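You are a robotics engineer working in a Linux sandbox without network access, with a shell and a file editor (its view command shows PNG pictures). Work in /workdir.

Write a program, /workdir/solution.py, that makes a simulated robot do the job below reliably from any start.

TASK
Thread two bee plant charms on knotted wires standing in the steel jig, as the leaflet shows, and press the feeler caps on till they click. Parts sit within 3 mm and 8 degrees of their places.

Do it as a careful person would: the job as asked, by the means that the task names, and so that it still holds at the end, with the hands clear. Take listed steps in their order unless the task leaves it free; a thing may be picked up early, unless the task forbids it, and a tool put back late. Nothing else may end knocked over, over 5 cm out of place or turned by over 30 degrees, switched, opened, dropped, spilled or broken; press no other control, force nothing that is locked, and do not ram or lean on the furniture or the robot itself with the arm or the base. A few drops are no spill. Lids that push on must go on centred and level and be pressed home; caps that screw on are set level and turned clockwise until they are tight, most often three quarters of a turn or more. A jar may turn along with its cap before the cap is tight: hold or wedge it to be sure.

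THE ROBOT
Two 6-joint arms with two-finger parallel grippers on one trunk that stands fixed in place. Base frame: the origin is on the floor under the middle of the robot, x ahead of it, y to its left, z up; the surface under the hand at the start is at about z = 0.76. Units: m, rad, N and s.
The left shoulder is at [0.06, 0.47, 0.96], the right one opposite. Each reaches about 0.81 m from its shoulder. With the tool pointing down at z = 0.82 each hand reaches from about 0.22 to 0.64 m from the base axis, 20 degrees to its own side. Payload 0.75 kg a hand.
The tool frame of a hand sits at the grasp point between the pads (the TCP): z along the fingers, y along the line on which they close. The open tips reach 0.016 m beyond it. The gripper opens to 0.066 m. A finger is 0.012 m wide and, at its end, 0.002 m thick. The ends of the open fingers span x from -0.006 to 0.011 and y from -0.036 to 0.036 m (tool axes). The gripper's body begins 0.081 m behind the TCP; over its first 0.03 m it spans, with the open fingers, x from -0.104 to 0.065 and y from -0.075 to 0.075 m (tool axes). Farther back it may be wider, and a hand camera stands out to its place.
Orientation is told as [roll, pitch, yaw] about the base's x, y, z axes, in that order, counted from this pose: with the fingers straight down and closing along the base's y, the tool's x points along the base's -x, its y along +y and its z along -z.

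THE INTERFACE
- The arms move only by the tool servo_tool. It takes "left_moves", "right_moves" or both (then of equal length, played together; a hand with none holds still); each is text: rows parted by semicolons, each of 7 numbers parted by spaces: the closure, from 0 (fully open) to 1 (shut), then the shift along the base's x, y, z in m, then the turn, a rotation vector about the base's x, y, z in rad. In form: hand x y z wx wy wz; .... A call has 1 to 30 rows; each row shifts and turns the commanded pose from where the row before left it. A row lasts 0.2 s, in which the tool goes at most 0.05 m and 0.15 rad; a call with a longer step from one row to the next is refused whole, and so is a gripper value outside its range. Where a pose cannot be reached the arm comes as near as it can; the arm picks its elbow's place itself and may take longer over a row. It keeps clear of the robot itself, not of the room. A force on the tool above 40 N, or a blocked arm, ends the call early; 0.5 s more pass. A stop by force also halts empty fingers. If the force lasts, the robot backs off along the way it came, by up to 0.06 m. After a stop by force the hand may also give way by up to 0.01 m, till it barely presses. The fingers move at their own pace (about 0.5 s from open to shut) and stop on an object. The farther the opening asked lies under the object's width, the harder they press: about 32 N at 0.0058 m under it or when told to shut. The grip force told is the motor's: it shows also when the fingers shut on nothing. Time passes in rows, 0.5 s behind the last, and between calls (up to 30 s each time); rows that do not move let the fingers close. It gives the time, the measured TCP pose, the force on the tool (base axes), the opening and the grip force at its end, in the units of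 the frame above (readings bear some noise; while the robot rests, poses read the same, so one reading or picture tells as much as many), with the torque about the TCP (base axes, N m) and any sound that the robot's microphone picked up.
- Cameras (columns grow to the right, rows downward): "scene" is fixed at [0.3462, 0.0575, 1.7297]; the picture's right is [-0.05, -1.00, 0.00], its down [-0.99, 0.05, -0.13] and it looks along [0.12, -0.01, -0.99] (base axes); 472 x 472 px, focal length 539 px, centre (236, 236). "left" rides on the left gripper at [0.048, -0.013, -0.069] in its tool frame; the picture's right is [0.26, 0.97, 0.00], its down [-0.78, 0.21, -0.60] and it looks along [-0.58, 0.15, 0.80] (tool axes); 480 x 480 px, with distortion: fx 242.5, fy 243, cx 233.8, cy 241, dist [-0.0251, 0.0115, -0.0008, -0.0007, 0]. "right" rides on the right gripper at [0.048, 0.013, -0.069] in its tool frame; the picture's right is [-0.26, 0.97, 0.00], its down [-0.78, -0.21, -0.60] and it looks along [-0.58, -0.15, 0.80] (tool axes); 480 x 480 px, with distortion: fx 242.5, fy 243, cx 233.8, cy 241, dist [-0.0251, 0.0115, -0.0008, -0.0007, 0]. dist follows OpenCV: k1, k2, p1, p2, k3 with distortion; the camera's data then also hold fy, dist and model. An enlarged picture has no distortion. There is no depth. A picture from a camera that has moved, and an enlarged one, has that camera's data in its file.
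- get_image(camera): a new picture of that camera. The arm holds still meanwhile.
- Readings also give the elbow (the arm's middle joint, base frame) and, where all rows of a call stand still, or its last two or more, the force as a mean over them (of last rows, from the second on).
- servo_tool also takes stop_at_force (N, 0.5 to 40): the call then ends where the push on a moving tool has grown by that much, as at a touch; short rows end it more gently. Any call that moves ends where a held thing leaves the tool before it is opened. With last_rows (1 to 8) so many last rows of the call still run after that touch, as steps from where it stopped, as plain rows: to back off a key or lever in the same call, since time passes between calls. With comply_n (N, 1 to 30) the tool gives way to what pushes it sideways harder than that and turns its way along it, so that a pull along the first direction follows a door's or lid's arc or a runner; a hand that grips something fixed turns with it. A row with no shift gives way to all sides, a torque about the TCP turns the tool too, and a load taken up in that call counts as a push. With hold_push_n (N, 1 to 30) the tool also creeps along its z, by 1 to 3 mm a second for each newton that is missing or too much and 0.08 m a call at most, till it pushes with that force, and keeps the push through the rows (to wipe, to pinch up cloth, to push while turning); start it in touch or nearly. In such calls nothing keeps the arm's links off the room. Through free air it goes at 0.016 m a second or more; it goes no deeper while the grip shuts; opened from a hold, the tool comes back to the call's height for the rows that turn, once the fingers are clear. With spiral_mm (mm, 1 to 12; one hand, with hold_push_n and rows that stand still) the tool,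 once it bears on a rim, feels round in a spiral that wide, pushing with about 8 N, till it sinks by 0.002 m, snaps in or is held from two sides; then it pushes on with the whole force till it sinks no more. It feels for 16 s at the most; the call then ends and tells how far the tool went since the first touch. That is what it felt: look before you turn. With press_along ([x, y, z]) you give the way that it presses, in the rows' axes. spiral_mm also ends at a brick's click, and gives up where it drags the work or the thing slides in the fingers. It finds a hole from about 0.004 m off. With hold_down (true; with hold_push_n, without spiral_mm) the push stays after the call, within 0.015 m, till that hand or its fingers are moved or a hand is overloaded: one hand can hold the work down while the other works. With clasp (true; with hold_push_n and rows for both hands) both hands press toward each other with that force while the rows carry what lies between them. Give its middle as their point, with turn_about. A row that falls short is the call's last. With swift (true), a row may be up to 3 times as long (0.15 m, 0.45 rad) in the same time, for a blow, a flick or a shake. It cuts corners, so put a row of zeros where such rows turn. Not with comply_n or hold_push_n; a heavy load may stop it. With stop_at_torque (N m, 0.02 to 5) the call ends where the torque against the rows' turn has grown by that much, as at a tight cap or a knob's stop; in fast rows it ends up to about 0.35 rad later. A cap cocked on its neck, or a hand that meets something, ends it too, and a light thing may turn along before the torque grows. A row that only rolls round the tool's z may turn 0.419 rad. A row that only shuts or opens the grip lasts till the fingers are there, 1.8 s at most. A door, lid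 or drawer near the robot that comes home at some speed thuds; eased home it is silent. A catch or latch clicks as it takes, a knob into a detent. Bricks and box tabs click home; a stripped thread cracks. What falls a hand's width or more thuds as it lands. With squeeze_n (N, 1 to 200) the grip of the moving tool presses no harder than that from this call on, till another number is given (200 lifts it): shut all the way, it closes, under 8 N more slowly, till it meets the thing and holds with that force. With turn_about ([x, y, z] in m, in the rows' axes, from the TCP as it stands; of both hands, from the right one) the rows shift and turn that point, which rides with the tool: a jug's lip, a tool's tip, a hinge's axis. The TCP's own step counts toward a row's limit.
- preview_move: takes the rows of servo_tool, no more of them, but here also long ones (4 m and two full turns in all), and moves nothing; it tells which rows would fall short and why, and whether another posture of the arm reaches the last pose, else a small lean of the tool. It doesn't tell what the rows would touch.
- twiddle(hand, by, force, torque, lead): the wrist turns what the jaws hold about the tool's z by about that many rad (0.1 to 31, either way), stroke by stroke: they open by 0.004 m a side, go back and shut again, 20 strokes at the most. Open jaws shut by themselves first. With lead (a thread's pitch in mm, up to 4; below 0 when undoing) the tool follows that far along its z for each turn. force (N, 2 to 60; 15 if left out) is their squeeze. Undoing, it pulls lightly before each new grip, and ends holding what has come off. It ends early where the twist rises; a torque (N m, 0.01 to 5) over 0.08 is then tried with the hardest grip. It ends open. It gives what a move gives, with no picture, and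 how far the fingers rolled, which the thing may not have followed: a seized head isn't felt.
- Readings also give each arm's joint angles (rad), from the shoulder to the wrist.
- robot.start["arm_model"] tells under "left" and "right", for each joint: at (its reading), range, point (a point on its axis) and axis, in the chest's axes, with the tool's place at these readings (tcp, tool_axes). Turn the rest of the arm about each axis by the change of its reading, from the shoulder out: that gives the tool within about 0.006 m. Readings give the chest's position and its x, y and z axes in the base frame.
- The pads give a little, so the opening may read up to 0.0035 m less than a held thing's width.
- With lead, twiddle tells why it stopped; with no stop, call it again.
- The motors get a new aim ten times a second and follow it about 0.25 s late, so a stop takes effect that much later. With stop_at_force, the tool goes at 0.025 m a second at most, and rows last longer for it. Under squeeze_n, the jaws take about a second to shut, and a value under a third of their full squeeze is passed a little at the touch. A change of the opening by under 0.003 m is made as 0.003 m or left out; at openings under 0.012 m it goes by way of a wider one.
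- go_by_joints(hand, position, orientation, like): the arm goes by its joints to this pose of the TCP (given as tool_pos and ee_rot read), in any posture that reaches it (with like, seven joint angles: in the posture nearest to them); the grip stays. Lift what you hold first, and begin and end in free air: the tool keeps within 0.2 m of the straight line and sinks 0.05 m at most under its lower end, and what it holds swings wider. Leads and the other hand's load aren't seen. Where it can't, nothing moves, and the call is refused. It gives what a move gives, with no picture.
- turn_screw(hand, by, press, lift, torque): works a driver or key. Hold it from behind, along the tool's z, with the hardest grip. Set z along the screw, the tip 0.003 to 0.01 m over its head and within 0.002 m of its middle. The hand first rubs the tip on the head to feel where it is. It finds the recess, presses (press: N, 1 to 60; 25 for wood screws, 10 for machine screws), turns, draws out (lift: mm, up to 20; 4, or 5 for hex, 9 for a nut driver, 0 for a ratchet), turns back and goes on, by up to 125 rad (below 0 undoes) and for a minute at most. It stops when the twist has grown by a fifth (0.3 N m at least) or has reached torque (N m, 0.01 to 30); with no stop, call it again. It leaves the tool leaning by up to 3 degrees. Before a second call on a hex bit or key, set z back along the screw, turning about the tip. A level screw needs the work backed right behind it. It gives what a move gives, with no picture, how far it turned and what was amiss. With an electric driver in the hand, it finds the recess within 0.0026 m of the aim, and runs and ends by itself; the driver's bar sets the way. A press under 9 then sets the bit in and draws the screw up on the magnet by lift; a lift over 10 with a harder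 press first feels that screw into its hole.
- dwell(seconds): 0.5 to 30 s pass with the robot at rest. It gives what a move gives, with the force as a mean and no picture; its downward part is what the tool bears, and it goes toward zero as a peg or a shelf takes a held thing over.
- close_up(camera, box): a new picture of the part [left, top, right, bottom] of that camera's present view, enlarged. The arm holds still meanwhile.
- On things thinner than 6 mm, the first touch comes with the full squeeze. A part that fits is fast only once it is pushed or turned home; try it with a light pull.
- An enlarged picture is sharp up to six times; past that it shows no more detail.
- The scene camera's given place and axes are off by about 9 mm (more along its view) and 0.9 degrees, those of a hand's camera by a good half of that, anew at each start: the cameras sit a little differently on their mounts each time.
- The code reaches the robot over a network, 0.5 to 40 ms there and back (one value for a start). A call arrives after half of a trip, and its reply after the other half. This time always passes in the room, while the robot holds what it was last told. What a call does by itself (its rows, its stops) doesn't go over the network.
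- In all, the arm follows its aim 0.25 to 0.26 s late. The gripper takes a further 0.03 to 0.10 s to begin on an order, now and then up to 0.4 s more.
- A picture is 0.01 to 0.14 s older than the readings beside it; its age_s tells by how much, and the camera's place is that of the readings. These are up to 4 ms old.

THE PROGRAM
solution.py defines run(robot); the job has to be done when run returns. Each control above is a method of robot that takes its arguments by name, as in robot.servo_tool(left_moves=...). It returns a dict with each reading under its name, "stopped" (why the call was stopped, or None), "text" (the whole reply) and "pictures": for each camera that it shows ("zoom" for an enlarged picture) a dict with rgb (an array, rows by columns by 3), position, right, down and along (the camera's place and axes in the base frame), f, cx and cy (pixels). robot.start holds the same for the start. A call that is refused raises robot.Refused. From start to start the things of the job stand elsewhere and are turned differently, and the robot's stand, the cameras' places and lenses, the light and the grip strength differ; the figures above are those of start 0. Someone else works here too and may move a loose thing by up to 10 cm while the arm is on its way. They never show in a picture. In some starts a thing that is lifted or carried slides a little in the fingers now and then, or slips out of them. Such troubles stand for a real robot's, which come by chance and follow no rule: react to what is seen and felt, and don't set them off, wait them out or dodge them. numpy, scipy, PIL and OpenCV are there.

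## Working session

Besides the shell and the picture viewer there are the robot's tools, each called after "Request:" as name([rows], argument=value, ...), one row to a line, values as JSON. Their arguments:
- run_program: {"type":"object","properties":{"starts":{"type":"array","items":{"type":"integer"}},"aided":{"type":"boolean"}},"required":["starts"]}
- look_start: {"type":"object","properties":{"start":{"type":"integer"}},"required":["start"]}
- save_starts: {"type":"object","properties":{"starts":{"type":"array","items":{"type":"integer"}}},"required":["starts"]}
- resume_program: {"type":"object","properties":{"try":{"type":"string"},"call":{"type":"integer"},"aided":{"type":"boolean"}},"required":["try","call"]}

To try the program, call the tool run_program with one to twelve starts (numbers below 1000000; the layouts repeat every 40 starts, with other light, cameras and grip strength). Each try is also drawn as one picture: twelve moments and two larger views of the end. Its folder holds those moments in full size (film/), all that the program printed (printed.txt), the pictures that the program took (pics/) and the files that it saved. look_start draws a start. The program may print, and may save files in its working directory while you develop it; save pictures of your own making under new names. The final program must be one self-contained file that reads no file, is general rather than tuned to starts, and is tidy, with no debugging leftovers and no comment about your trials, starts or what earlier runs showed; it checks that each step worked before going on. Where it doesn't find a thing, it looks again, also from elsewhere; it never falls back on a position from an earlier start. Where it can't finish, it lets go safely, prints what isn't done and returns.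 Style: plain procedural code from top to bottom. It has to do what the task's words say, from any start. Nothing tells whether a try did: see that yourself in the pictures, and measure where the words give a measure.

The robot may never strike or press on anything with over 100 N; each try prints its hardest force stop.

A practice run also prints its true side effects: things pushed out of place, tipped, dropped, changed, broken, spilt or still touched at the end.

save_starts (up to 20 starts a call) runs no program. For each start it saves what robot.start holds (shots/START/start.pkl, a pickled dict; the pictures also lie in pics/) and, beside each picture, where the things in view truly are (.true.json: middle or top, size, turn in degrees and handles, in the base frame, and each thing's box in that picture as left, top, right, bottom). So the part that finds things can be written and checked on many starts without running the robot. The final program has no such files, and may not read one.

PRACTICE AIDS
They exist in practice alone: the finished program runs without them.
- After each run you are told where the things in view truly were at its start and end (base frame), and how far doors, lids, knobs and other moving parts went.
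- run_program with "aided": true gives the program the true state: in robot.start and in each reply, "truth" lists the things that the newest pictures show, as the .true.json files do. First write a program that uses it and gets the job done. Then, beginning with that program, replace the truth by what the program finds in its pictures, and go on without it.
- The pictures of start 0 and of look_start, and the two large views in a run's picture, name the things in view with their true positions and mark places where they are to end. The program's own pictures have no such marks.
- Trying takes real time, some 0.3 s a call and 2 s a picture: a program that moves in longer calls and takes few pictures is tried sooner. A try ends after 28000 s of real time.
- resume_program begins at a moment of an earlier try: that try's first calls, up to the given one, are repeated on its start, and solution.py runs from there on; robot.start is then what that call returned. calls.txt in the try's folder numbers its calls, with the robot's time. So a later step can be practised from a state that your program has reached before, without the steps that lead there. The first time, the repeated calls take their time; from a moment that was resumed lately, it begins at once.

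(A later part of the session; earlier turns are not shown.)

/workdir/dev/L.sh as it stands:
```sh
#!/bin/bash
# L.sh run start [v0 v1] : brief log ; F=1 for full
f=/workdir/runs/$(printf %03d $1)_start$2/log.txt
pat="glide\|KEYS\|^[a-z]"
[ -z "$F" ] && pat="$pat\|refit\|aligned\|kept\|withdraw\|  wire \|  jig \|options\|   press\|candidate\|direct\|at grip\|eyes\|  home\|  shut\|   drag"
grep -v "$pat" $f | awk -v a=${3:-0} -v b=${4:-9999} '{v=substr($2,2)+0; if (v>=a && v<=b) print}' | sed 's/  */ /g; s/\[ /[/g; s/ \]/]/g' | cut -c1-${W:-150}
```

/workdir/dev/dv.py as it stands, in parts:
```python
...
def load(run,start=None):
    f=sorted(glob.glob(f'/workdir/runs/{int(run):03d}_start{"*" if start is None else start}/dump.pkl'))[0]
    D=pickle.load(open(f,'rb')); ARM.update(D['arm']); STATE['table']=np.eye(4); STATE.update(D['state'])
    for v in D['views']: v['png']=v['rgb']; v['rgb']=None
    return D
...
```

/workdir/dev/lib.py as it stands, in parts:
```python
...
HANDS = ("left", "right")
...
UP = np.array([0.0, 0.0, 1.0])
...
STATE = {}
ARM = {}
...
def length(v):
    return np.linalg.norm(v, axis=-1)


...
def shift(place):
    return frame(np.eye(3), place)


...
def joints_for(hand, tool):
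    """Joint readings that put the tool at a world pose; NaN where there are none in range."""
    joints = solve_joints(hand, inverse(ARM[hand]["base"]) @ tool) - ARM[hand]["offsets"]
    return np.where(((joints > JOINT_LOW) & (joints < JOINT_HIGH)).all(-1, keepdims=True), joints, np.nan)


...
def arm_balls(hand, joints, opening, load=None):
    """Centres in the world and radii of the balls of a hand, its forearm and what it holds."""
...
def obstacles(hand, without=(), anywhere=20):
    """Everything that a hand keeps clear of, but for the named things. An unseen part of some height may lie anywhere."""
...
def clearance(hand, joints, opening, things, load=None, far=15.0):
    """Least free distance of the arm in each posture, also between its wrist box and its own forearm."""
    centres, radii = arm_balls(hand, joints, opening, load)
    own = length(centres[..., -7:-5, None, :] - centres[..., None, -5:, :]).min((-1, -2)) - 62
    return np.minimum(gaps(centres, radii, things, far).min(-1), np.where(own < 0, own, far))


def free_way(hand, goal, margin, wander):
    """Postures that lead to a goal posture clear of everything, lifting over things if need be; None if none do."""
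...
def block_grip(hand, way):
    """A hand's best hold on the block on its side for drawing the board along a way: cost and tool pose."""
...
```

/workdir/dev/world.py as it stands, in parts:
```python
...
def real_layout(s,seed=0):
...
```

```bash
cd /workdir; W=175 dev/L.sh 29 9 | awk '$1>1980 && $1<3660' | grep -v "inspect wire\|SLID$" | head -110
```

```text
1983.9 v216 inspect collar [11.53 -36.28 102.9] yaw 14.2 tilt 176.4 0.76 [0.76 0.73] 49 [32. 17. 0.]
1983.9 v216 ===== wings 0 232
1983.9 v216 grasp wings left [67.37 164.46 15.65] yaw 141.0 tilt 89.9 width 18 open 27 cost 0.8 tool z [0.25 -0.2 -0.95] x [-0.74 0.59 -0.31]
2034.3 v221 studied [-28.7 -56.19 202.09] yaw -88.1 tilt 107.9 [0.25 0.13 0.94 -0.05 -0.4 -0.26] [0.73 0.83 0.87] 214 [31. 21. 0. 13. 3. 29. 39. 39. 39.]
2034.3 v221 thread wings left 1 0 tool z [0.87 -0.5 0.01] x [0.5 0.87 -0.01]
2071.9 v227 in False [0.23 0.54 -4.86] [0.0, 0.9, 2.1]
2091.5 v233 in False [0.11 0.23 -5.56] [-1.6, 1.9, 1.9]
2113.0 v239 in False [-0.04 1.23 -4.21] [-1.1, 1.9, 1.6]
2132.7 v245 in False [-1.43 0.22 -4.96] [-0.2, 1.0, 1.1]
2155.8 v251 in False [0.33 1.36 -5.79] [-1.0, 2.4, 1.8]
2176.7 v257 in False [0.08 0.41 -4.72] [-0.3, 2.2, 2.0]
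2196.9 v263 in False [-0.73 0.99 -5.44] [-0.5, 0.6, 2.8]
2216.6 v269 in False [0.4 -0.14 -4.36] [-1.4, 2.9, 1.7]
2314.8 v280 studied [-32.05 -56.19 199.06] yaw -101.6 tilt 113.7 [-0.09 0.84 0.14 0.19 -0.02 0.27] [0.7 0.76 0.84] 196 [29. 17. 0. 13. 3. 29. 40. 32. 33.]
2314.8 v280 thread wings left 1 0 tool z [0.86 -0.51 0.01] x [0.51 0.86 -0.02]
2353.0 v286 in False [0.12 -0.15 -3.81] [-1.7, 2.5, 2.1]
2375.0 v292 in False [0.04 0.49 -3.92] [-0.5, 2.5, 2.1]
2393.2 v298 in False [-0.4 0.19 -6.39] [-2.3, 2.4, 2.9]
2414.4 v304 in False [0.04 0.48 -4.94] [-1.7, 2.2, 1.3]
2437.6 v310 in False [-0.31 0.54 -4.11] [-1.2, 1.7, 2.5]
2458.6 v316 in False [0.1 0.59 -4.17] [-1.2, 0.5, 2.2]
2478.2 v322 in False [0.01 0.94 -7.71] [0.8, 0.1, 1.0]
2553.5 v330 lay down [-74.5 277.61 4.7] yaw -102.0 tilt 90.0 2.1
2565.7 v330 laid [-74.66 277. 4.48] yaw -101.4 tilt 90.1 [-2.7, 0.3, 2.9]
2582.4 v332 inspect wings [-82.59 284.64 5.53] yaw 108.2 tilt 90.0 0.81 [0.81 0.8] 184 [25. 8. 5. 7. 4. 27. 28. 37. 42.]
2582.4 v332 grasp wings left [8.06 190.1 15.51] yaw -97.6 tilt 90.1 width 18 open 27 cost 0.8 tool z [0.02 0.13 -0.99] x [-0.14 -0.98 -0.13]
2628.7 v337 studied [-27.91 -53.92 194.93] yaw -128.6 tilt 123.9 [-0.06 -0.21 -1.11 -0.27 -0. 0.16] [0.77 0.8 0.83] 196 [35. 19. 0. 14. 2. 30. 36. 36. 25.]
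2628.7 v337 thread wings left 1 0 tool z [0.86 -0.5 0.] x [0.5 0.86 0.01]
2767.1 v358 studied [-33.3 -53.81 200.08] yaw -129.5 tilt 122.7 [0.6 -1.06 0.68 2.71 -0.6 -2.41] [0.7 0.77 0.82] 175 [35. 25. 0. 16. 3. 24. 22. 16. 34.]
2767.1 v358 thread wings left 1 0 tool z [0.87 -0.49 0.02] x [0.49 0.87 -0.]
2848.6 v368 lay down [-6.92 296.71 4.7] yaw -102.0 tilt 90.0 2.1
2859.7 v368 laid [-5.87 296.45 5.39] yaw -95.9 tilt 90.9 [-2.5, 0.8, 6.7]
2879.8 v370 inspect wings [-6.07 297.84 5.98] yaw -98.6 tilt 90.4 0.88 [0.88 0.87] 223 [27. 10. -0. 10. 2. 49. 45. 40. 40.]
2879.8 v370 grasp wings left [-6.07 297.84 5.98] yaw -98.6 tilt 90.4 width 18 open 27 cost 0.8 tool z [0.06 0.25 -0.97] x [0.2 0.95 0.25]
2924.8 v375 studied [-27. -51.76 197.01] yaw -101.0 tilt 108.3 [0.77 1.71 -0.53 0.39 -0.31 -0.03] [0.61 0.7 0.91] 236 [53. 8. 10. 16. 7. 28. 28. 30. 56.]
2924.8 v375 thread wings left 1 0 tool z [0.93 -0.37 -0.01] x [-0.37 -0.93 -0.]
2962.4 v381 in True [0.19 0.42 -6.59] [-2.1, 3.2, 2.4]
2993.5 v383 inspect wings [9.33 -35.1 111.74] yaw 0.4 tilt 1.6 0.76 [0.84 0.66] 182 [26. 0. 7. 1. 6. 32. 38. 41. 32.]
2993.5 v383 ===== wings 1 364
2993.5 v383 grasp wings left [-82.59 284.64 5.53] yaw 108.2 tilt 90.0 width 18 open 27 cost 0.8 tool z [0.05 -0.14 -0.99] x [-0.3 0.94 -0.14]
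3044.2 v388 studied [-30.1 -47.33 210.16] yaw 131.2 tilt 116.9 [0.21 1.02 1.47 0.88 0.49 -0.22] [0.77 0.72 0.92] 260 [52. 19. 9. 17. 7. 53. 55. 21. 26.]
3044.2 v388 thread wings left 0 180 tool z [1. 0.02 -0.01] x [0.02 -1. 0.03]
3115.0 v406 in True [-0.11 0.45 -5.06] [-0.9, 2.4, 2.0]
3144.7 v408 inspect wings [12.98 32.33 111.92] yaw 0.4 tilt 1.5 0.85 [0.87 0.83] 229 [26. 0. 11. 4. 8. 41. 39. 53. 48.]
3144.7 v408 ===== head 0 390
3144.7 v408 grasp head left [-28.88 244.71 6.92] yaw -121.0 tilt 0.5 width 13 open 22 cost 0.4 tool z [-0.13 0.23 -0.96] x [0.47 -0.84 -0.26]
3191.3 v410 goal blocked left [13.5 -7.05]
3191.3 v410 goal blocked left [13.5 -6.57]
3191.3 v410 goal blocked left [13.5 -4.06]
3191.3 v410 goal blocked left [13.5 -15.73]
3191.3 v410 goal blocked left [13.5 -11.39]
3191.3 v410 goal blocked left [13.5 -7.33]
3191.3 v410 goal blocked left [13.5 -8.82]
3205.5 v413 studied [-42.4 -45.35 195.36] yaw 177.4 tilt 90.1 [-106.42 -140.9 29.32 0.36 -0.03 -0.29] [0.83 0.62 0.85] 81 [44. 13. 21. 0. 3.]
3219.5 v413 lay down [-111.12 -56.6 7.03] yaw 45.5 tilt 170.7 26.0
3238.6 v413 laid [-110.51 -56.27 7.03] yaw 45.5 tilt 170.6 [-1.4, 4.1, 4.7]
3266.6 v415 inspect head [-110.61 -57.99 5.73] yaw 30.8 tilt 1.1 0.76 [0.8 0.71] 98 [48. 0. 21. 15. 14.]
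3273.4 v416 grasp head left [-110.77 -57.87 5.43] yaw 30.9 tilt 1.2 width 13 open 22 cost 0.7 tool z [0.02 -0.12 -0.99] x [-0.01 0.99 -0.12]
3310.0 v418 goal blocked left [11.19 -23.41]
3310.0 v418 goal blocked left [11.19 -22.57]
3310.0 v418 goal blocked left [11.19 -7.37]
3331.3 v421 studied [-44.59 -45.78 197.69] yaw 170.3 tilt 88.8 [-122.54 -128.12 21.42 -0.02 -0.23 -1.16] [0.54 0.66 0.87] 74 [35. 14. 17. -1. 8.]
3345.5 v421 lay down [-111.12 -56.6 7.03] yaw 57.6 tilt 164.1 26.0
3357.7 v421 laid [-110.61 -56.84 6.92] yaw 58.0 tilt 164.1 [-1.4, 1.5, 5.4]
3384.3 v423 inspect head [-110.31 -58.34 5.6] yaw 29.3 tilt 0.1 0.77 [0.8 0.72] 104 [48. 0. 24. 24. 9.]
3390.0 v424 grasp head left [-110.34 -58.4 5.38] yaw 29.4 tilt 0.2 width 13 open 22 cost 0.6 tool z [0. -0.13 -0.99] x [0.01 0.99 -0.13]
3427.9 v426 goal blocked left [13.5 -2.97]
3427.9 v426 goal blocked left [13.5 -9.7]
3427.9 v426 goal blocked left [13.5 -24.05]
3427.9 v426 goal blocked left [13.5 -7.33]
3440.6 v429 studied [-41.58 -43.59 199.01] yaw -52.1 tilt 82.1 [5.49 -178.1 1.61 0.74 -0.13 -1.32] [0.7 0.65 0.75] 94 [45. 13. 22. 14. 0.]
3450.4 v429 lay down [-111.12 -56.6 7.03] yaw -31.8 tilt 163.9 26.0
3466.1 v429 laid [-109.1 -57.99 7.02] yaw -31.3 tilt 163.4 [1.4, -1.1, 5.6]
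3494.2 v431 inspect head [-107.13 -59.71 5.63] yaw 25.8 tilt 0.5 0.79 [0.81 0.74] 103 [50. 0. 21. 19. 13.]
3500.0 v432 grasp head left [-107.27 -59.66 5.34] yaw 25.8 tilt 0.6 width 13 open 22 cost 0.7 tool z [0.03 -0.12 -0.99] x [-0.13 0.98 -0.13]
3541.4 v434 goal blocked left [13.5 -12.63]
3541.4 v434 goal blocked left [13.5 -3.56]
3541.4 v434 goal blocked left [13.5 -12.4]
3541.4 v434 goal blocked left [13.5 -18.98]
3560.3 v437 studied [-40.71 -44.4 196.27] yaw 177.0 tilt 103.0 [1.24 1.65 -5.95 0.34 -0.42 -0.97] [0.88 0.67 0.82] 81 [42. 20. 13. 6. 0.]
3560.3 v437 thread head left 0 0 tool z [-0.01 -0.16 -0.99] x [0.38 0.91 -0.15]
3599.9 v443 in True [0.43 -1.19 -0.2] [5.8, -3.6, 5.6]
3618.7 v449 in True [-0.37 0.04 -5.27] [2.3, -1.8, 0.6]
3648.5 v451 inspect head [12.13 32.01 122.4] yaw 0.4 tilt 1.8 0.79 [0.87 0.69] 107 [49. 0. 13. 21. 24.]
3648.5 v451 ===== head 1 469
3648.5 v451 grasp head right [-104.12 -225.23 5.71] yaw -60.3 tilt 0.6 width 13 open 22 cost 1.1 tool z [0.61 -0.01 -0.79] x [-0.79 -0. -0.61]
```

```bash
cd /workdir; for f in runs/029_start*/log.txt; do awk -v f=${f:9:8} '/refit head/ {a=b; b=$NF} /studied/ && p ~ /refit head/ {printf "%s %s unflipped %s flipped %s | ", f, $2, a, b; sub(/.*\] [0-9]+ \[/,"[",$0); print $0, " <- ", insp} /inspect head|  eyes/ {insp=$0; sub(/.*yaw/,"yaw",insp)} {p=$0}' $f; done | sed 's/  */ /g' | cut -c1-170; grep -n "head" src/25_shapes.py
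```

```text
start0/l v294 unflipped 77 flipped 76 | [47. 19. 13. -2. 0.] <- yaw -169.7 tilt 1.0 0.78 [0.76 0.79] 104 [44. 0. 18. 16. 26.]
start0/l v313 unflipped 124 flipped 100 | [50. 21. 11. 0. 42.] <- yaw 0.1 tilt 1.5 0.85 [0.85 0.83] 115 [42. 0. 14. 36. 23.]
start11/ v251 unflipped 109 flipped 96 | [41. 22. 11. 35. 0.] <- yaw -45.1 tilt 0.6 0.78 [71. 0. 29. 31. 22.]
start11/ v264 unflipped 111 flipped 92 | [46. 24. 9. 31. 0.] <- yaw -2.8 tilt 2.3 0.84 [0.89 0.76] 125 [49. 0. 14. 37. 25.]
start12/ v238 unflipped 116 flipped 90 | [44. 19. 11. 42. 0.] <- yaw 98.0 tilt 0.5 0.79 [68. 0. 26. 31. 32.]
start12/ v251 unflipped 97 flipped 89 | [51. 24. 9. 0. 13.] <- yaw -1.3 tilt 2.2 0.84 [0.88 0.78] 117 [43. 0. 13. 24. 36.]
start2/l v235 unflipped 88 flipped 81 | [49. 18. 13. 10. -1.] <- yaw -44.1 tilt 99.2 0.81 [149. 42. 22. 33. 9.]
start2/l v249 unflipped 51 flipped 54 | [35. 0. 2. 18. -0.] <- yaw -1.0 tilt 1.5 0.83 [0.81 0.84] 120 [42. 0. 14. 31. 33.]
start2/l v258 unflipped 95 flipped 85 | [54. 23. 8. 9. 1.] <- yaw 162.1 tilt 81.5 0.8 [73. 19. 7. 31. 10.]
start4/l v57 unflipped 110 flipped 100 | [61. 33. 0. -0. 16.] <- yaw -68.2 tilt 178.7 0.79 [70. 27. 0. 29. 36.]
start4/l v198 unflipped 81 flipped 83 | [35. 14. 9. 25. 1.] <- yaw 40.1 tilt 178.7 0.81 [0.79 0.83] 124 [49. 19. 0. 31. 25.]
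start4/l v212 unflipped 91 flipped 98 | [53. 0. 33. 1. 11.] <- yaw -2.9 tilt 1.3 0.85 [0.88 0.81] 127 [49. 0. 12. 37. 30.]
start4/l v221 unflipped 86 flipped 84 | [52. 27. 0. 2. 5.] <- yaw -31.5 tilt 178.4 0.8 [77. 30. 0. 25. 33.]
start4/l v230 unflipped 84 flipped 79 | [48. 18. 8. 5. 5.] <- yaw -52.5 tilt 80.3 0.78 [90. 9. 29. 10. 27.]
start6/l v256 unflipped 88 flipped 85 | [47. 24. 10. 4. 2.] <- yaw 155.4 tilt 0.3 0.82 [0.79 0.83] 114 [50. 0. 26. 19. 18.]
start6/l v270 unflipped 74 flipped 79 | [47. 13. 19. 0. 0.] <- yaw 0.1 tilt 1.6 0.83 [0.91 0.74] 119 [49. 0. 15. 28. 26.]
start6/l v279 unflipped 128 flipped 101 | [52. 22. 12. 43. 0.] <- yaw 74.2 tilt 0.8 0.81 [77. 0. 31. 25. 27.]
start7/l v266 unflipped 94 flipped 69 | [34. 15. 12. 0. 32.] <- yaw -106.4 tilt 79.7 0.83 [0.8 0.83] 106 [52. 10. 9. 7. 29.]
start7/l v280 unflipped 107 flipped 89 | [50. 24. 9. 0. 23.] <- yaw 3.7 tilt 1.4 0.83 [0.87 0.76] 114 [48. 0. 15. 23. 29.]
start8/l v221 unflipped 85 flipped 87 | [48. 11. 24. 4. 0.] <- yaw 157.6 tilt 0.6 0.76 [103. 0. 40. 11. 28.]
start8/l v228 unflipped 95 flipped 99 | [58. 7. 25. 3. 6.] <- yaw -75.1 tilt 0.3 0.84 [0.84 0.82] 126 [45. 0. 22. 26. 33.]
start8/l v238 unflipped 93 flipped 95 | [54. 0. 29. 12. 0.] <- yaw -131.7 tilt 99.3 0.79 [129. 33. 21. 31. 20.]
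start8/l v246 unflipped 89 flipped 95 | [46. 0. 37. 11. 0.] <- yaw -106.8 tilt 100.8 0.76 [69. 17. 10. 35. 23.]
start8/l v256 unflipped 90 flipped 87 | [50. 33. 0. 5. 3.] <- yaw -121.8 tilt 98.5 0.78 [125. 40. 9. 33. 20.]
start8/l v269 unflipped 108 flipped 96 | [51. 18. 12. 0. 27.] <- yaw -1.0 tilt 2.0 0.81 [0.8 0.81] 114 [43. 0. 15. 33. 24.]
start9/l v63 unflipped 98 flipped 94 | [55. 24. 12. 0. 6.] <- yaw -56.0 tilt 1.0 0.81 [0.7 0.89] 113 [55. 0. 19. 17. 23.]
start9/l v413 unflipped 79 flipped 81 | [44. 13. 21. 0. 3.] <- yaw -60.3 tilt 0.6 0.83 [77. 0. 29. 30. 26.]
start9/l v421 unflipped 69 flipped 74 | [35. 14. 17. -1. 8.] <- yaw 30.9 tilt 1.2 0.77 [73. 0. 28. 35. 21.]
start9/l v429 unflipped 80 flipped 94 | [45. 13. 22. 14. 0.] <- yaw 29.4 tilt 0.2 0.78 [72. 0. 33. 45. 17.]
start9/l v437 unflipped 81 flipped 73 | [42. 20. 13. 6. 0.] <- yaw 25.8 tilt 0.6 0.8 [76. 0. 30. 39. 17.]
start9/l v456 unflipped 107 flipped 93 | [43. 25. 9. 30. 0.] <- yaw 0.4 tilt 1.8 0.79 [0.87 0.69] 107 [49. 0. 13. 21. 24.]
3:ORDER = ("wire", "tail", "body", "collar", "wings", "head", "cap")
6:SEATS = dict(wire=135.3, tail=73.4, body=89.4, collar=104.3, wings=112.3, head=122.3, cap=133.6)
15:    "head": ((-6.03, 2.6), (-5.7, 3.8), (-5, 4.9), (-3.5, 6.08), (-1.8, 6.63), (0, 6.76), (1.8, 6.63), (3.5, 6.08),
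61:    pieces = [(turned(profile), dict(tail=DARK, head=DARK, wings=ANY).get(kind, WARM), 1)]
73:        if kind == "head":
```

```bash
cd /workdir; for f in runs/02[1-8]_start*/log.txt; do awk -v f=${f:5:12} '/refit head/ {a=b; b=$NF} /studied/ && p ~ /refit head/ && b>a {printf "%s %s unflipped %s flipped %s | ", f, $2, a, b; sub(/.*\] [0-9]+ \[/,"[",$0); print $0, " <- ", insp} /inspect head|  eyes/ {insp=$0; sub(/.*yaw/,"yaw",insp)} {p=$0}' $f; done | sed 's/  */ /g' | cut -c1-170; sed -n 55,100p src/25_shapes.py; W=175 dev/L.sh 29 5 | grep -v "inspect\|SLID$\|studied" | awk '$1<480 || $1>1620' | head -70
```

```text
027_start2/l v253 unflipped 90 flipped 91 | [51. 11. 26. 3. 0.] <- yaw -125.6 tilt 0.7 0.84 [77. 0. 27. 31. 32.]
027_start2/l v273 unflipped 79 flipped 81 | [47. 13. 19. 4. -1.] <- yaw 1.4 tilt 0.9 0.85 [0.88 0.8 ] 125 [48. 0. 15. 33. 29.]
027_start2/l v281 unflipped 47 flipped 60 | [29. 9. 8. 4. 10.] <- yaw -171.1 tilt 0.4 0.81 [81. 0. 33. 31. 29.]
027_start2/l v284 unflipped 85 flipped 87 | [54. 9. 22. 3. 0.] <- yaw -171.1 tilt 0.4 0.81 [81. 0. 33. 31. 29.]
027_start2/l v292 unflipped 85 flipped 99 | [46. 9. 26. 15. 2.] <- yaw 58.9 tilt 100.0 0.83 [79. 11. 21. 41. 19.]
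027_start2/l v300 unflipped 87 flipped 91 | [53. 0. 26. 12. 0.] <- yaw 56.1 tilt 98.9 0.83 [80. 8. 21. 37. 12.]
027_start3/l v226 unflipped 82 flipped 91 | [43. 13. 24. 6. 6.] <- yaw 49.8 tilt 0.4 0.84 [0.82 0.84] 126 [49. 0. 22. 23. 32.]
027_start4/l v283 unflipped 89 flipped 91 | [52. 12. 19. 0. 9.] <- yaw 178.4 tilt 98.2 0.8 [104. 32. 5. 11. 27.]
028_start9/l v40 unflipped 82 flipped 84 | [50. 12. 19. 0. 3.] <- yaw 117.2 tilt 0.5 0.79 [92. 0. 39. 22. 28.]
    if kind == "jig":
        top = np.array([(x * JIG[0], y * JIG[1], JIG_TOP) for x in (-1, 1) for y in (-1, 1)])
        pieces = [(top, ANY, 1)] + [(turned([(JIG_TOP, COUNTERSINK)]) + [0, y, 0], ANY, 2) for y in HOLES]
        return dict(pieces=pieces, solids=[], balls=np.c_[top * 0.6 + 0.4 * JIG_TOP * UP, np.full(4, 25)])
    profile = np.array(PROFILES[kind])
    (bottom, _), (top, _), radius = profile[0], profile[-1], profile[:, 1].max()
    pieces = [(turned(profile), dict(tail=DARK, head=DARK, wings=ANY).get(kind, WARM), 1)]
    pieces += [(turned([(z, MOUTH)], 24), ANY, 2) for z in (bottom, top)[:1 if kind == "cap" else 2]]
    solids = [planes_of(turned(profile, 12), -0.05)]
    balls = [(0, 0, z, min(radius, top)) for z in np.unique([min(bottom + radius, 0), 0, max(top - radius, 0)])]
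    if radius > top + 1:
        balls += [(*place, top) for place in turned([(0, radius - top)], 6)]
    if kind in ("tail", "wings", "cap"):
        pieces += [(turned([crease]), ANY, 0.6) for crease in dict(tail=profile[-2:], wings=profile[::3], cap=profile)[kind]]
    if kind == "body":
        bands = ((0, 4, WARM), (3, 5, COLD), (4, 7, WARM), (6, 8, COLD), (7, 11, WARM))
        pieces[:1] = [(turned(profile[first:last]), contrast, 1) for first, last, contrast in bands]
    for side in (1, -1):
        if kind == "head":
            pieces.append((carry(spin(2, np.pi + side * 0.48) @ shift([6.85, 0, 0.9]) @ spin(1, np.pi / 2 - 0.1),
                                 turned([(0, 1.57), (0.4, 1.0)], 12)), LIGHT, 3))
        if kind == "cap":
            pieces.append((ball(np.r_[0, FEELER * [side, 1]], 1.5), DARK, 2))
            solids.append(planes_of(ball(np.r_[0, FEELER * [side, 1]], 1.4, 8)))
            balls += [(0, side * y, z, size) for y, z, size in ((1.6, 6.5, 1), (2.3, 9, 1), (3.3, 11.5, 1), (5, 14, 1), (*FEELER, 1.7))]
        if kind == "wings":
            pieces += [(blade(side, 0, 0.5), DARK, 0.6), (blade(side, 0.85, 0.02), LIGHT, 0.6)]
            solids.append(planes_of(blade(side, 1.1, 0.04)))
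            balls += [(0, side * y, z, 1.5) for y, z in np.vstack([BLADE, (BLADE + np.roll(BLADE, 1, 0)) / 2, BLADE / 2 + [8, 1.5]]) * 0.94 + [1, 0.2]]
    return dict(pieces=pieces, solids=solids, balls=np.array(balls, float))


SHAPES = {kind: make_shape(kind) for kind in (*PROFILES, "wire", "jig")}


def load_balls(kind, pose):
    balls = SHAPES[kind]["balls"]
    return np.c_[carry(pose, balls[:, :3]), balls[:, 3]]


def thing_boxes(thing):
    balls = load_balls(thing["kind"], thing["pose"])
    return boxes(balls[:, :3], 0, balls[:, 3] + thing.get("doubt", 0))


def finger_points(opening, side, depths):
 4.8 v0 board [-500. 45. -760.] was [-500. 55. -760.]
 45.2 v8 pad left [0.56 -0.59 -0.62] 0.63
 45.2 v8 calibrated left 8 [1.3 1.3 1.3 0.7 0.8 2.9 1.9 1.1] [-9. -2. 5. 77. 7. 34.] [1.53 4.3 1.21 0.92 -0.94 0.73]
 89.5 v16 pad right [0.27 0.34 -0.22] 0.63
 89.5 v16 calibrated right 8 [1.1 1.6 0.8 1.1 0.6 1.8 1.3 1.1] [-10. -7. -7. 44. -1. 20.] [3.67 -2.54 -0.73 6.97 3.13 -3.06]
 89.5 v16 shoulders [-432.9 523.53 201.24] [-437.03 -421.5 201.57]
 221.9 v34 ===== wire 0 46
 221.9 v34 HEMMED wings [68.29 27.79 16.37] yaw 20.1 tilt 0.7 7.65864759770904
 221.9 v34 slides wings [(8.7, array([-24., 21.])), (9.1, array([-15., 13.])), (11.6, array([15., -13.])), (12.5, array([24., -21.])), (5.9, array([-27., -18.])), (6.9, array(
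 221.9 v34 SLIDE [-26.65 -17.72 0.] right 0.1 [54. -101. 24.] tool z [0. 0.5 -0.87] x [-0. -0.87 -0.5]
 238.6 v34 no way for right [11.38 10.36]
 238.6 v34 push wings right [68.29 27.79 16.37] yaw 20.1 tilt 0.7 -> [66.6 32.78 16.37] yaw 20.4 tilt 0.7 from [81.67 -6.8 16.34] way [-8.66 8.31 0.] tool z [0.25 0.33 -0.91] 
 277.8 v36 pushed to [78.93 1.57 13.63] [6.6, 1.4, 7.1]
 296.9 v38 HEMMED wings [55.91 26.06 16.25] yaw -159.7 tilt 114.8 inf
 296.9 v38 slides wings [(18.1, array([-24., 21.])), (17.2, array([-15., 13.])), (16.1, array([15., -13.])), (16.8, array([24., -21.])), (16.1, array([-27., -18.])), (15.7, ar
 353.4 v42 grasp wire left [51.18 96.32 133.55] yaw 0.0 tilt 1.6 width 5 open 14 cost 0.0 tool z [0.72 -0.01 -0.69] x [-0.69 -0.01 -0.72]
 412.0 v47 thread wire left 0 -84 tool z [0.08 -0.7 -0.7] x [-0.07 0.7 -0.71]
 443.0 v53 in True [0.04 -0.32 -4.68] [-2.7, 2.4, 1.8]
 473.4 v55 ===== wire 1 111
 473.4 v55 HEMMED wings [55.91 26.06 16.25] yaw -159.7 tilt 114.8 inf
 473.4 v55 slides wings [(18.2, array([-24., 21.])), (17.3, array([-15., 13.])), (17.0, array([15., -13.])), (inf, array([24., -21.])), (16.1, array([-27., -18.])), (15.7, arr
 473.4 v55 grasp wire right [52.66 -97.74 133.46] yaw -0.0 tilt 1.4 width 5 open 14 cost 0.0 tool z [0.62 0.02 -0.79] x [-0.79 0.01 -0.62]
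1628.5 v198 ===== wings 1 217
1628.5 v198 slides wings [(18.1, array([-24., 21.])), (17.2, array([-15., 13.])), (16.4, array([15., -13.])), (inf, array([24., -21.])), (15.7, array([-27., -18.])), (15.7, ar
1661.3 v200 slides wings [(17.9, array([-24., 21.])), (17.0, array([-15., 13.])), (16.1, array([15., -13.])), (inf, array([24., -21.])), (15.5, array([-27., -18.])), (15.5, ar
1691.7 v202 slides wings [(17.9, array([-24., 21.])), (17.0, array([-15., 13.])), (16.1, array([15., -13.])), (inf, array([24., -21.])), (15.5, array([-27., -18.])), (15.5, ar
1721.0 v204 slides wings [(17.9, array([-24., 21.])), (17.0, array([-15., 13.])), (16.1, array([15., -13.])), (inf, array([24., -21.])), (15.5, array([-27., -18.])), (15.5, ar
1736.6 v205 no way for right [4.77 11.05]
1753.5 v206 slides wings [(17.9, array([-24., 21.])), (17.0, array([-15., 13.])), (16.1, array([15., -13.])), (inf, array([24., -21.])), (15.5, array([-27., -18.])), (15.5, ar
1781.7 v208 slides wings [(17.9, array([-24., 21.])), (17.0, array([-15., 13.])), (16.2, array([15., -13.])), (inf, array([24., -21.])), (15.5, array([-27., -18.])), (15.5, ar
1804.8 v210 slides wings [(17.9, array([-24., 21.])), (17.0, array([-15., 13.])), (16.1, array([15., -13.])), (inf, array([24., -21.])), (15.5, array([-27., -18.])), (15.5, ar
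1832.6 v212 slides wings [(17.9, array([-24., 21.])), (17.0, array([-15., 13.])), (16.1, array([15., -13.])), (inf, array([24., -21.])), (15.5, array([-27., -18.])), (15.5, ar
1862.3 v214 slides wings [(17.9, array([-24., 21.])), (17.0, array([-15., 13.])), (16.2, array([15., -13.])), (inf, array([24., -21.])), (15.5, array([-27., -18.])), (15.5, ar
1862.3 v214 no way for right [9.71 12.63]
1895.3 v216 slides wings [(17.9, array([-24., 21.])), (17.0, array([-15., 13.])), (16.2, array([15., -13.])), (inf, array([24., -21.])), (15.6, array([-27., -18.])), (15.6, ar
1919.5 v218 slides wings [(17.9, array([-24., 21.])), (17.0, array([-15., 13.])), (16.1, array([15., -13.])), (inf, array([24., -21.])), (15.5, array([-27., -18.])), (15.5, ar
1941.5 v220 slides wings [(17.9, array([-24., 21.])), (17.0, array([-15., 13.])), (16.1, array([15., -13.])), (inf, array([24., -21.])), (15.5, array([-27., -18.])), (15.5, ar
1965.5 v220 END wire [8.45 33.28 135.29] yaw 0.0 tilt 0.9
1965.5 v220 END tail [8.98 34.15 73.39] yaw -0.1 tilt 0.9
1965.5 v220 END body [8.84 33.93 89.39] yaw 1.9 tilt 0.9
1965.5 v220 END collar [8.9 33.33 103.32] yaw -1.3 tilt 3.9
1965.5 v220 END wire [5.57 -36.29 135.22] yaw -0.0 tilt 2.1
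1965.5 v220 END tail [7.78 -35.66 73.37] yaw 4.8 tilt 2.1
1965.5 v220 END body [7.21 -35.82 89.36] yaw -1.2 tilt 2.1
1965.5 v220 END collar [6.68 -35.97 104.25] yaw 2.3 tilt 2.1
1965.5 v220 END wings [7.08 -34.9 112.45] yaw -0.2 tilt 2.2
1965.5 v220 cpu 403.060734709
```

```bash
cd /workdir; grep -c "no way" runs/029_start*/log.txt | tr '\n' ' '; echo; grep -c "goal blocked" runs/029_start*/log.txt | tr '\n' ' '; echo; grep -c "fell short" runs/029_start*/log.txt | tr '\n' ' '; cd dev; cat > w1.py <<'E'
from dv import *
import lib,sys
lib.log=lambda *a:print(*a)
D=load(29,5); STATE['jig']=shift([10,0,0])
for h in HANDS:
    tr=[t for t in D['trace'] if t[0]==h and t[4]<=238.7]; ARM[h]['joints']=tr[-1][3]; ARM[h]['opening']=tr[-1][7]; ARM[h]['held']=None; print(h,tr[-1][3],tr[-1][7])
import world
arm={h:dict(ARM[h]) for h in HANDS}
th=world.real_layout(5)
for h in HANDS: ARM[h]=arm[h]
lib.log=lambda *a:print(*a)
c,tool=block_grip('right',np.array([-26.65,-17.72,0]))
goal=joints_for('right',shift(35*UP)@tool); print(goal)
start=ARM['right']['joints']
things=obstacles('right')
path=np.linspace(start,goal,21)
print(clearance('right',path,34,things))
cen,rad=arm_balls('right',path,34)
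print((length(cen[..., -7:-5, None, :] - cen[..., None, -5:, :]).min((-1, -2)) - 62))
t0=time.time(); print(free_way('right',goal,12,False),time.time()-t0)
E
python w1.py
```

```text
runs/029_start0/log.txt:0 runs/029_start1/log.txt:5 runs/029_start11/log.txt:1 runs/029_start12/log.txt:1 runs/029_start16/log.txt:1 runs/029_start2/log.txt:1 runs/029_start4/log.txt:1 runs/029_start5/log.txt:3 runs/029_start6/log.txt:0 runs/029_start7/log.txt:2 runs/029_start8/log.txt:1 runs/029_start9/log.txt:1 
runs/029_start0/log.txt:1 runs/029_start1/log.txt:0 runs/029_start11/log.txt:0 runs/029_start12/log.txt:1 runs/029_start16/log.txt:4 runs/029_start2/log.txt:0 runs/029_start4/log.txt:0 runs/029_start5/log.txt:0 runs/029_start6/log.txt:4 runs/029_start7/log.txt:1 runs/029_start8/log.txt:0 runs/029_start9/log.txt:18 
runs/029_start0/log.txt:0 runs/029_start1/log.txt:2 runs/029_start11/log.txt:1 runs/029_start12/log.txt:1 runs/029_start16/log.txt:3 runs/029_start2/log.txt:0 runs/029_start4/log.txt:0 runs/029_start5/log.txt:0 runs/029_start6/log.txt:1 runs/029_start7/log.txt:1 runs/029_start8/log.txt:1 runs/029_start9/log.txt:0 left [ 0.7  -0.15  1.84 -0.08  1.44  0.65] 65.9
right [ 0.72  0.99  0.78 -0.02  0.95 -1.98] 33.9
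[ 0.43  0.82  1.15  0.52  1.02 -1.44]
[ 14.88  11.92   9.94   8.99   5.78   0.91  -3.07  -5.8   -6.95 -10.61 -14.6  -15.45 -12.77  -7.96  -8.18  -6.26  -2.67   2.02   7.36  13.11  13.91]
[ 86.37  87.03  87.7   88.39  89.08  89.78  90.5   91.22  91.95  92.69  93.43  94.18  94.94  95.7   96.46  97.23  98.    98.77  99.54 100.32 101.09]
[array([ 0.72,  0.87,  0.78, -0.02,  0.95, -1.98]), array([ 1.03,  0.71,  0.45,  0.02,  1.15, -2.45]), array([ 0.43,  0.82,  1.15,  0.52,  1.02, -1.44])] 0.05104708671569824
```

```bash
cd /workdir; W=215 dev/L.sh 29 16 | grep -v "SLID$\|studied\|inspect [tbch][aoe]\|inspect wire\|block\|board now" | awk '($1>400 && $1<1610) || $1>2700' | sed 's/array(//g; s/\.0\?,/,/g' | head -100
```

```text
 402.4 v52 ===== wire 0 73
 402.4 v52 HEMMED wings [92.4 -39.69 7.35] yaw 179.9 tilt 110.0 inf
 402.4 v52 slides wings [(8.8, [-24, 21.])), (8.7, [-15, 13.])), (11.3, [15, -13.])), (11.9, [24, -21.])), (8.7, [-27, -18.])), (8.4, [-17, -11.])), (11.8, [17, 11.])
 402.4 v52 SLIDE [-16.71 -10.99 0.] right 0.1 [54. -101. 24.] tool z [0. 0.5 -0.87] x [-0. -0.87 -0.5]
 485.8 v58 follow 1.14 -2.9 -1.5 [1.3 1.1 2. 3.5 1.6 1.8]
 499.3 v60 inspect wings [-113.42 -40.67 6.07] yaw 164.2 tilt 0.1 0.82 [0.81 0.83] 215 [25. 0. 16. 1. 6. 46. 41. 42. 38.]
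 513.8 v62 inspect wings [99.23 -34.94 6.57] yaw 179.2 tilt 101.1 0.67 [0.5 0.76] 119 [17. 3. 0. 4. 3. 4. 27. 30. 32.]
 540.0 v64 inspect wings [99.28 -35.27 7.17] yaw 178.4 tilt 101.4 0.81 [0.75 0.84] 186 [26. 15. 0. 12. 2. 29. 34. 32. 37.]
 540.0 v64 HEMMED wings [99.28 -35.27 7.17] yaw 178.4 tilt 101.4 inf
 540.0 v64 slides wings [(8.6, [-15, 13.])), (11.1, [15, -13.])), (11.7, [25, -20.])), (8.6, [-16, -12.])), (10.9, [16, 12.])), (11.6, [26, 19.])), (13.1, [36, 26.]))
 540.0 v64 SLIDE [-16.16 -11.78 0.] right 0.1 [54. -101. 24.] tool z [0. 0.5 -0.87] x [-0. -0.87 -0.5]
 636.3 v71 follow 0.97 -2.9 -1.6 [3.7 2.8 3.4 1.6 3.7 2.2 2.4]
 648.0 v73 inspect wings [-101.33 -38.6 6.41] yaw 166.4 tilt 0.1 0.69 [0.59 0.79] 143 [23. 0. 11. 3. 9. 25. 29. 12. 30.]
 664.3 v75 inspect wings [106.62 -26.93 5.57] yaw 131.9 tilt 89.8 0.79 [0.78 0.78] 187 [29. 7. 9. 7. 6. 21. 41. 33. 36.]
 664.3 v75 HEMMED wings [106.62 -26.93 5.57] yaw 131.9 tilt 89.8 inf
 664.3 v75 slides wings [(10.8, [16, -12.])), (11.3, [25, -20.])), (10.6, [16, 12.])), (11, [25, 20.])), (11.8, [35, 28.]))] 9.7
 664.3 v75 push wings right [106.62 -26.93 5.57] yaw 131.9 tilt 89.8 -> [108. -24.68 5.57] yaw 140.5 tilt 89.8 from [117.75 -48.78 7.88] way [5.91 10.44 0.] tool z [0.41 0.07 -0.91] y [-0.59 0.78 -0.21] 0.8
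 706.1 v77 pushed to [125.16 -38.7 4.23] [-6.2, -5.1, 1.6]
 726.9 v79 inspect wings [107.89 -25.68 5.47] yaw 131.7 tilt 89.7 0.76 [0.84 0.66] 182 [27. 8. 0. 6. 3. 25. 35. 37. 41.]
 726.9 v79 HEMMED wings [107.89 -25.68 5.47] yaw 131.7 tilt 89.7 inf
 726.9 v79 slides wings [(10.8, [16, -12.])), (11.2, [25, -20.])), (10.5, [16, 12.])), (10.9, [25, 20.])), (11.7, [35, 28.]))] 9.6
 726.9 v79 push wings right [107.89 -25.68 5.47] yaw 131.7 tilt 89.7 -> [115.41 -13.33 5.47] yaw 159.5 tilt 89.7 from [107.94 -43.62 5.9] way [16.31 17.61 0.] tool z [0.14 0.55 -0.82] y [0.31 0.76 0.56] 0.3
 744.1 v79 no way for right [13.5 0.76]
 777.4 v81 inspect wings [107.74 -24.92 5.44] yaw 131.2 tilt 89.7 0.79 [0.83 0.74] 197 [31. 5. 9. 7. 6. 22. 41. 35. 43.]
 777.4 v81 HEMMED wings [107.74 -24.92 5.44] yaw 131.2 tilt 89.7 inf
 777.4 v81 slides wings [(10.8, [16, -12.])), (11.2, [25, -20.])), (10.5, [16, 12.])), (10.9, [25, 20.])), (11.7, [35, 28.]))] 9.6
 777.4 v81 push wings right [107.74 -24.92 5.44] yaw 131.2 tilt 89.7 -> [104.27 -21.02 5.44] yaw 132.6 tilt 89.7 from [133.07 -46.44 7.9] way [-16.3 17.62 0.] tool z [0.39 0.17 -0.9] y [-0.39 0.92 0.] 1.1
 827.2 v83 pushed to [118.59 -29.57 4.13] [-0.5, -0.6, 0.3]
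 844.5 v85 inspect wings [105.38 -13.84 4.98] yaw 139.6 tilt 89.7 0.82 [0.8 0.83] 200 [27. 7. 9. 6. 6. 26. 42. 39. 39.]
 844.5 v85 HEMMED wings [105.38 -13.84 4.98] yaw 139.6 tilt 89.7 inf
 844.5 v85 slides wings [(11.1, [16, -12.])), (11.5, [25, -20.])), (10.8, [16, 12.])), (11.2, [25, 20.])), (12, [35, 28.]))] 10.1
 844.5 v85 push wings right [105.38 -13.84 4.98] yaw 139.6 tilt 89.7 -> [113.74 -7.31 4.98] yaw 159.8 tilt 89.7 from [103.99 -28.86 8.03] way [18.44 15.36 0.] tool z [0.37 0.11 -0.92] y [-0.71 0.68 -0.2] 0.6
 890.2 v87 pushed to [122.02 -12.18 3.77] [-8.2, -5.6, 1.5]
1001.1 v101 grasp wire left [50.11 96.68 133.44] yaw 0.0 tilt 2.5 width 5 open 14 cost 0.0 tool z [0.64 -0.01 -0.77] x [-0.77 -0.01 -0.64]
1057.6 v106 thread wire left 0 -72 tool z [0.18 -0.58 -0.79] x [-0.24 0.76 -0.61]
1093.0 v112 in True [-0.17 -0.28 -5.] [0.4, -1.1, 0.8]
1119.1 v114 ===== wire 1 197
1165.8 v120 inspect wings [111.9 -0.18 5.26] yaw 151.1 tilt 90.1 0.74 [0.85 0.62] 181 [27. 8. 0. 6. 2. 28. 44. 24. 42.]
1165.8 v120 HEMMED wings [111.9 -0.18 5.26] yaw 151.1 tilt 90.1 inf
1165.8 v120 slides wings [(11.4, [16, -12.])), (inf, [25, -20.])), (10.5, [16, 12.])), (10.9, [25, 20.])), (11.6, [35, 28.]))] 9.6
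1165.8 v120 push wings right [111.9 -0.18 5.26] yaw 151.1 tilt 90.1 -> [113.93 5.49 5.26] yaw 161.8 tilt 90.1 from [116.52 -14.61 6.43] way [8.37 8.6 0.] tool z [0.26 0.42 -0.87] y [-0.31 0.89 0.34] 1.6
1201.1 v122 pushed to [125.1 -6.15 3.19] [-7.2, -5.2, 3.2]
1217.6 v124 inspect wings [113.7 4.47 5.09] yaw 162.9 tilt 89.9 0.72 [0.79 0.64] 164 [22. 9. 0. 9. 1. 26. 39. 24. 34.]
1217.6 v124 HEMMED wings [113.7 4.47 5.09] yaw 162.9 tilt 89.9 inf
1217.6 v124 slides wings [(11.4, [16, -12.])), (inf, [25, -20.])), (10.6, [16, 12.])), (10.9, [25, 20.])), (11.7, [35, 28.]))] 9.6
1217.6 v124 push wings right [113.7 4.47 5.09] yaw 162.9 tilt 89.9 -> [118.27 -4.98 5.09] yaw 143.9 tilt 89.9 from [123.01 17.73 7.41] way [10.18 -21.73 0.] tool z [0.34 0.4 -0.85] y [-0.43 0.87 0.24] -0.0
1256.5 v126 pushed to [135.76 -2.99 4.5] [5.2, 4.1, -3.5]
1279.5 v128 inspect wings [117.13 -6.9 5.15] yaw 128.7 tilt 89.8 0.77 [0.83 0.7] 185 [28. 7. 0. 6. 3. 35. 38. 26. 41.]
1279.5 v128 HEMMED wings [117.13 -6.9 5.15] yaw 128.7 tilt 89.8 inf
1279.5 v128 slides wings [(11, [16, -12.])), (inf, [25, -20.])), (10.1, [16, 12.])), (10.5, [25, 20.])), (11.2, [35, 28.]))] 8.3
1279.5 v128 push wings right [117.13 -6.9 5.15] yaw 128.7 tilt 89.8 -> [124.08 -7.21 5.15] yaw 116.0 tilt 89.8 from [95.26 2.98 6.88] way [11.92 1.42 0.] tool z [0.26 0.27 -0.93] y [0.88 0.33 0.34] 1.0
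1311.0 v130 pushed to [108.18 4.96 4.02] [-7.6, -5.5, 1.4]
1332.8 v132 inspect wings [119.83 -8.05 5.06] yaw 108.9 tilt 90.1 0.81 [0.83 0.77] 198 [27. 4. 9. 4. 6. 34. 38. 35. 42.]
1332.8 v132 HEMMED wings [119.83 -8.05 5.06] yaw 108.9 tilt 90.1 inf
1332.8 v132 slides wings [(10.1, [16, -12.])), (inf, [25, -20.])), (9.2, [16, 12.])), (10.2, [25, 20.])), (10.9, [35, 28.]))] 7.6
1332.8 v132 push wings right [119.83 -8.05 5.06] yaw 108.9 tilt 90.1 -> [131.66 -6.58 5.06] yaw 119.7 tilt 90.1 from [106.93 -13.42 7.36] way [23.99 0.61 0.] tool z [0.33 0.3 -0.89] y [-0.56 0.82 0.07] 0.4
1367.7 v134 pushed to [131.68 -12.35 3.15] [-6, -3.1, 0.6]
1390.4 v136 inspect wings [139.79 -7.6 5.16] yaw 112.2 tilt 89.9 0.84 [0.83 0.83] 216 [31. 5. 7. 5. 5. 36. 41. 42. 43.]
1390.4 v136 HEMMED wings [139.79 -7.6 5.16] yaw 112.2 tilt 89.9 inf
1390.4 v136 push wings right [139.79 -7.6 5.16] yaw 112.2 tilt 89.9 -> [141.34 0.48 5.16] yaw 103.0 tilt 89.9 from [131.7 -10.07 6.94] way [-0.17 12. 0.] tool z [0.44 0.3 -0.84] y [-0.87 0.37 -0.32] 1.2
1426.1 v138 pushed to [131.34 1.17 3.47] [-6, -5.4, 0.7]
1449.0 v140 inspect wings [141.37 -6.34 5.09] yaw -71.6 tilt 90.0 0.81 [0.81 0.8] 182 [23. 7. 9. 8. 5. 24. 30. 37. 40.]
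1449.0 v140 HEMMED wings [141.37 -6.34 5.09] yaw -71.6 tilt 90.0 inf
1449.0 v140 push wings right [141.37 -6.34 5.09] yaw -71.6 tilt 90.0 -> [149.08 -9.77 5.09] yaw -71.6 tilt 90.0 from [130.94 -4.86 6.74] way [11.34 -3.93 0.] tool z [0.35 0.43 -0.83] y [-0.73 0.69 0.05] 1.2
1486.8 v142 pushed to [142.82 -6. 3.74] [-7.4, -3.6, 3.1]
1496.3 v142 grasp wire right [56.83 -97.95 132.24] yaw 0.0 tilt 1.9 width 5 open 14 cost 0.0 tool z [0.69 0.01 -0.73] x [-0.73 0.01 -0.69]
1546.5 v147 thread wire right 1 0 tool z [0.68 -0. -0.73] x [-0.73 -0.01 -0.68]
1576.5 v153 in True [0.3 0.71 -4.82] [-1.9, -2.7, 0.9]
1607.0 v155 ===== tail 0 261
2702.6 v297 inspect wings [10.19 -33.57 111.44] yaw 0.7 tilt 1.3 0.77 [0.83 0.7] 170 [25. 0. 7. 0. 6. 27. 34. 35. 36.]
2702.6 v297 ===== wings 1 361
2702.6 v297 push wings right [149.54 -10.25 4.87] yaw -72.1 tilt 90.0 -> [147.18 -0.1 4.87] yaw -70.9 tilt 90.0 from [160.34 -45.47 7.62] way [-12.42 20.53 0.] tool z [0.43 0.32 -0.84] y [-0.49 0.87 0.08] 0.3
2741.6 v299 pushed to [147.57 -22.47 3.88] [-3.1, -2.7, 1.5]
2762.6 v301 inspect wings [151.43 -4.09 5.01] yaw -57.5 tilt 89.5 0.77 [0.81 0.71] 169 [22. 7. 0. 8. 2. 28. 31. 34. 37.]
2762.6 v301 push wings right [151.43 -4.09 5.01] yaw -57.5 tilt 89.5 -> [151.71 -0.24 5.01] yaw -50.9 tilt 89.5 from [158.24 -37.01 7.73] way [5.52 10.65 0.] tool z [0.46 0.25 -0.85] y [0.57 0.65 0.5] 0.9
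2815.9 v304 pushed to [164.25 -24.86 5.09] [-6.3, -4.7, 0.4]
2832.6 v306 inspect wings [150.51 -1.56 5.06] yaw -48.8 tilt 89.8 0.76 [0.82 0.69] 173 [23. 7. 0. 8. 0. 29. 33. 34. 38.]
2832.6 v306 push wings right [150.51 -1.56 5.06] yaw -48.8 tilt 89.8 -> [157.96 1.65 5.06] yaw -48.8 tilt 89.8 from [139.05 -3.07 7.5] way [11.98 -0.63 0.] tool z [0.48 0.34 -0.81] y [-0.35 0.92 0.18] 0.7
2863.5 v308 pushed to [153.22 -3.37 3.92] [-6.1, -5.1, 1.4]
2883.3 v310 inspect wings [159.61 4.05 5.83] yaw -140.2 tilt 115.0 0.68 [0.54 0.8] 146 [25. 10. 0. 8. 1. 15. 33. 20. 35.]
2883.3 v310 push wings right [159.61 4.05 5.83] yaw -140.2 tilt 115.0 -> [163.15 6.75 5.83] yaw -127.6 tilt 115.0 from [162.1 -19.74 6.66] way [8.98 7.95 0.] tool z [0.52 0.29 -0.81] y [0.85 -0.05 0.53] 1.4
2908.8 v312 pushed to [173.57 -12. 4.44] [-7.6, -4.9, 1.5]
2937.6 v314 inspect wings [163.91 6.7 5.82] yaw -124.8 tilt 114.4 0.75 [0.65 0.82] 163 [25. 19. 0. 14. 0. 33. 17. 34. 19.]
2937.6 v314 push wings right [163.91 6.7 5.82] yaw -124.8 tilt 114.4 -> [166.01 17.21 5.82] yaw -106.2 tilt 114.4 from [170.28 -17. 6.73] way [2.7 23.85 0.] tool z [0.5 0.47 -0.73] y [0.26 0.73 0.64] 1.7
2949.1 v314 fell short right [0.55 1. 1.02 0.17 0.43 0.9] [0.54 0.98 1.01 0.22 0.45 0.84] clock: 2949.1
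2954.7 v314 fell short right [0.61 0.18 0.86 0.31 0.39 0.61] [0.6 0.23 0.75 0.3 0.43 0.63] clock: 2954.7
2960.2 v314 fell short right [0.57 0.51 1.08 0.34 0.47 0.78] [0.57 0.58 1. 0.32 0.51 0.8] clock: 2960.2
2980.6 v316 inspect wings [163.89 6.06 6.14] yaw -124.2 tilt 115.5 0.72 [0.63 0.79] 157 [24. 11. 0. 10. 0. 20. 37. 23. 33.]
2980.6 v316 push wings right [163.89 6.06 6.14] yaw -124.2 tilt 115.5 -> [168.75 4.67 6.14] yaw -129.2 tilt 115.5 from [132.15 14.54 6.96] way [12. 0.1 0.] tool z [0.33 0.62 -0.71] y [-0.64 0.7 0.31] 1.8
3007.9 v318 pushed to [135.18 18.37 4.77] [-7.2, -3.8, 4.1]
3031.1 v320 inspect wings [163.77 5.69 6.1] yaw -124.6 tilt 115.4 0.7 [0.66 0.74] 148 [22. 12. 0. 12. 0. 21. 35. 17. 30.]
3031.1 v320 push wings right [163.77 5.69 6.1] yaw -124.6 tilt 115.4 -> [170.26 7.6 6.1] yaw -139.3 tilt 115.4 from [127.03 5.47 7.13] way [21.17 11.31 0.] tool z [0.51 0.32 -0.8] y [-0.25 0.94 0.22] 1.5
3060.8 v322 pushed to [149.76 18.16 4.13] [-7.8, -6.3, 2.1]
3091.2 v324 inspect wings [165.61 10.42 4.75] yaw -58.6 tilt 89.7 0.76 [0.81 0.7] 173 [20. 7. 0. 8. 0. 30. 32. 36. 40.]
3091.2 v324 push wings right [165.61 10.42 4.75] yaw -58.6 tilt 89.7 -> [165.18 15.07 4.75] yaw -53.7 tilt 89.7 from [171.72 -15.46 6.6] way [-3.94 11.33 0.] tool z [0.44 0.58 -0.68] y [0.15 0.7 0.7] 2.0
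3124.8 v326 pushed to [168.68 -2.73 4.36] [-4.8, -3.7, 1.9]
3156.6 v328 inspect wings [165.02 13.72 5.06] yaw -50.3 tilt 89.6 0.76 [0.82 0.68] 171 [23. 9. 0. 8. 1. 28. 32. 30. 40.]
3156.6 v328 push wings right [165.02 13.72 5.06] yaw -50.3 tilt 89.6 -> [166.49 19.67 5.06] yaw -38.2 tilt 89.6 from [176.08 -14.55 7.04] way [-11.18 21.24 0.] tool z [0.59 0.29 -0.75] y [-0.78 0.44 -0.45] 3.3
3221.9 v331 pushed to [166.04 6.3 3.92] [-3.8, -3.5, 1.8]
3249.3 v333 inspect wings [168.05 14.82 5.05] yaw 135.2 tilt 89.6 0.81 [0.81 0.79] 204 [30. 9. 0. 9. 2. 35. 40. 37. 42.]
```

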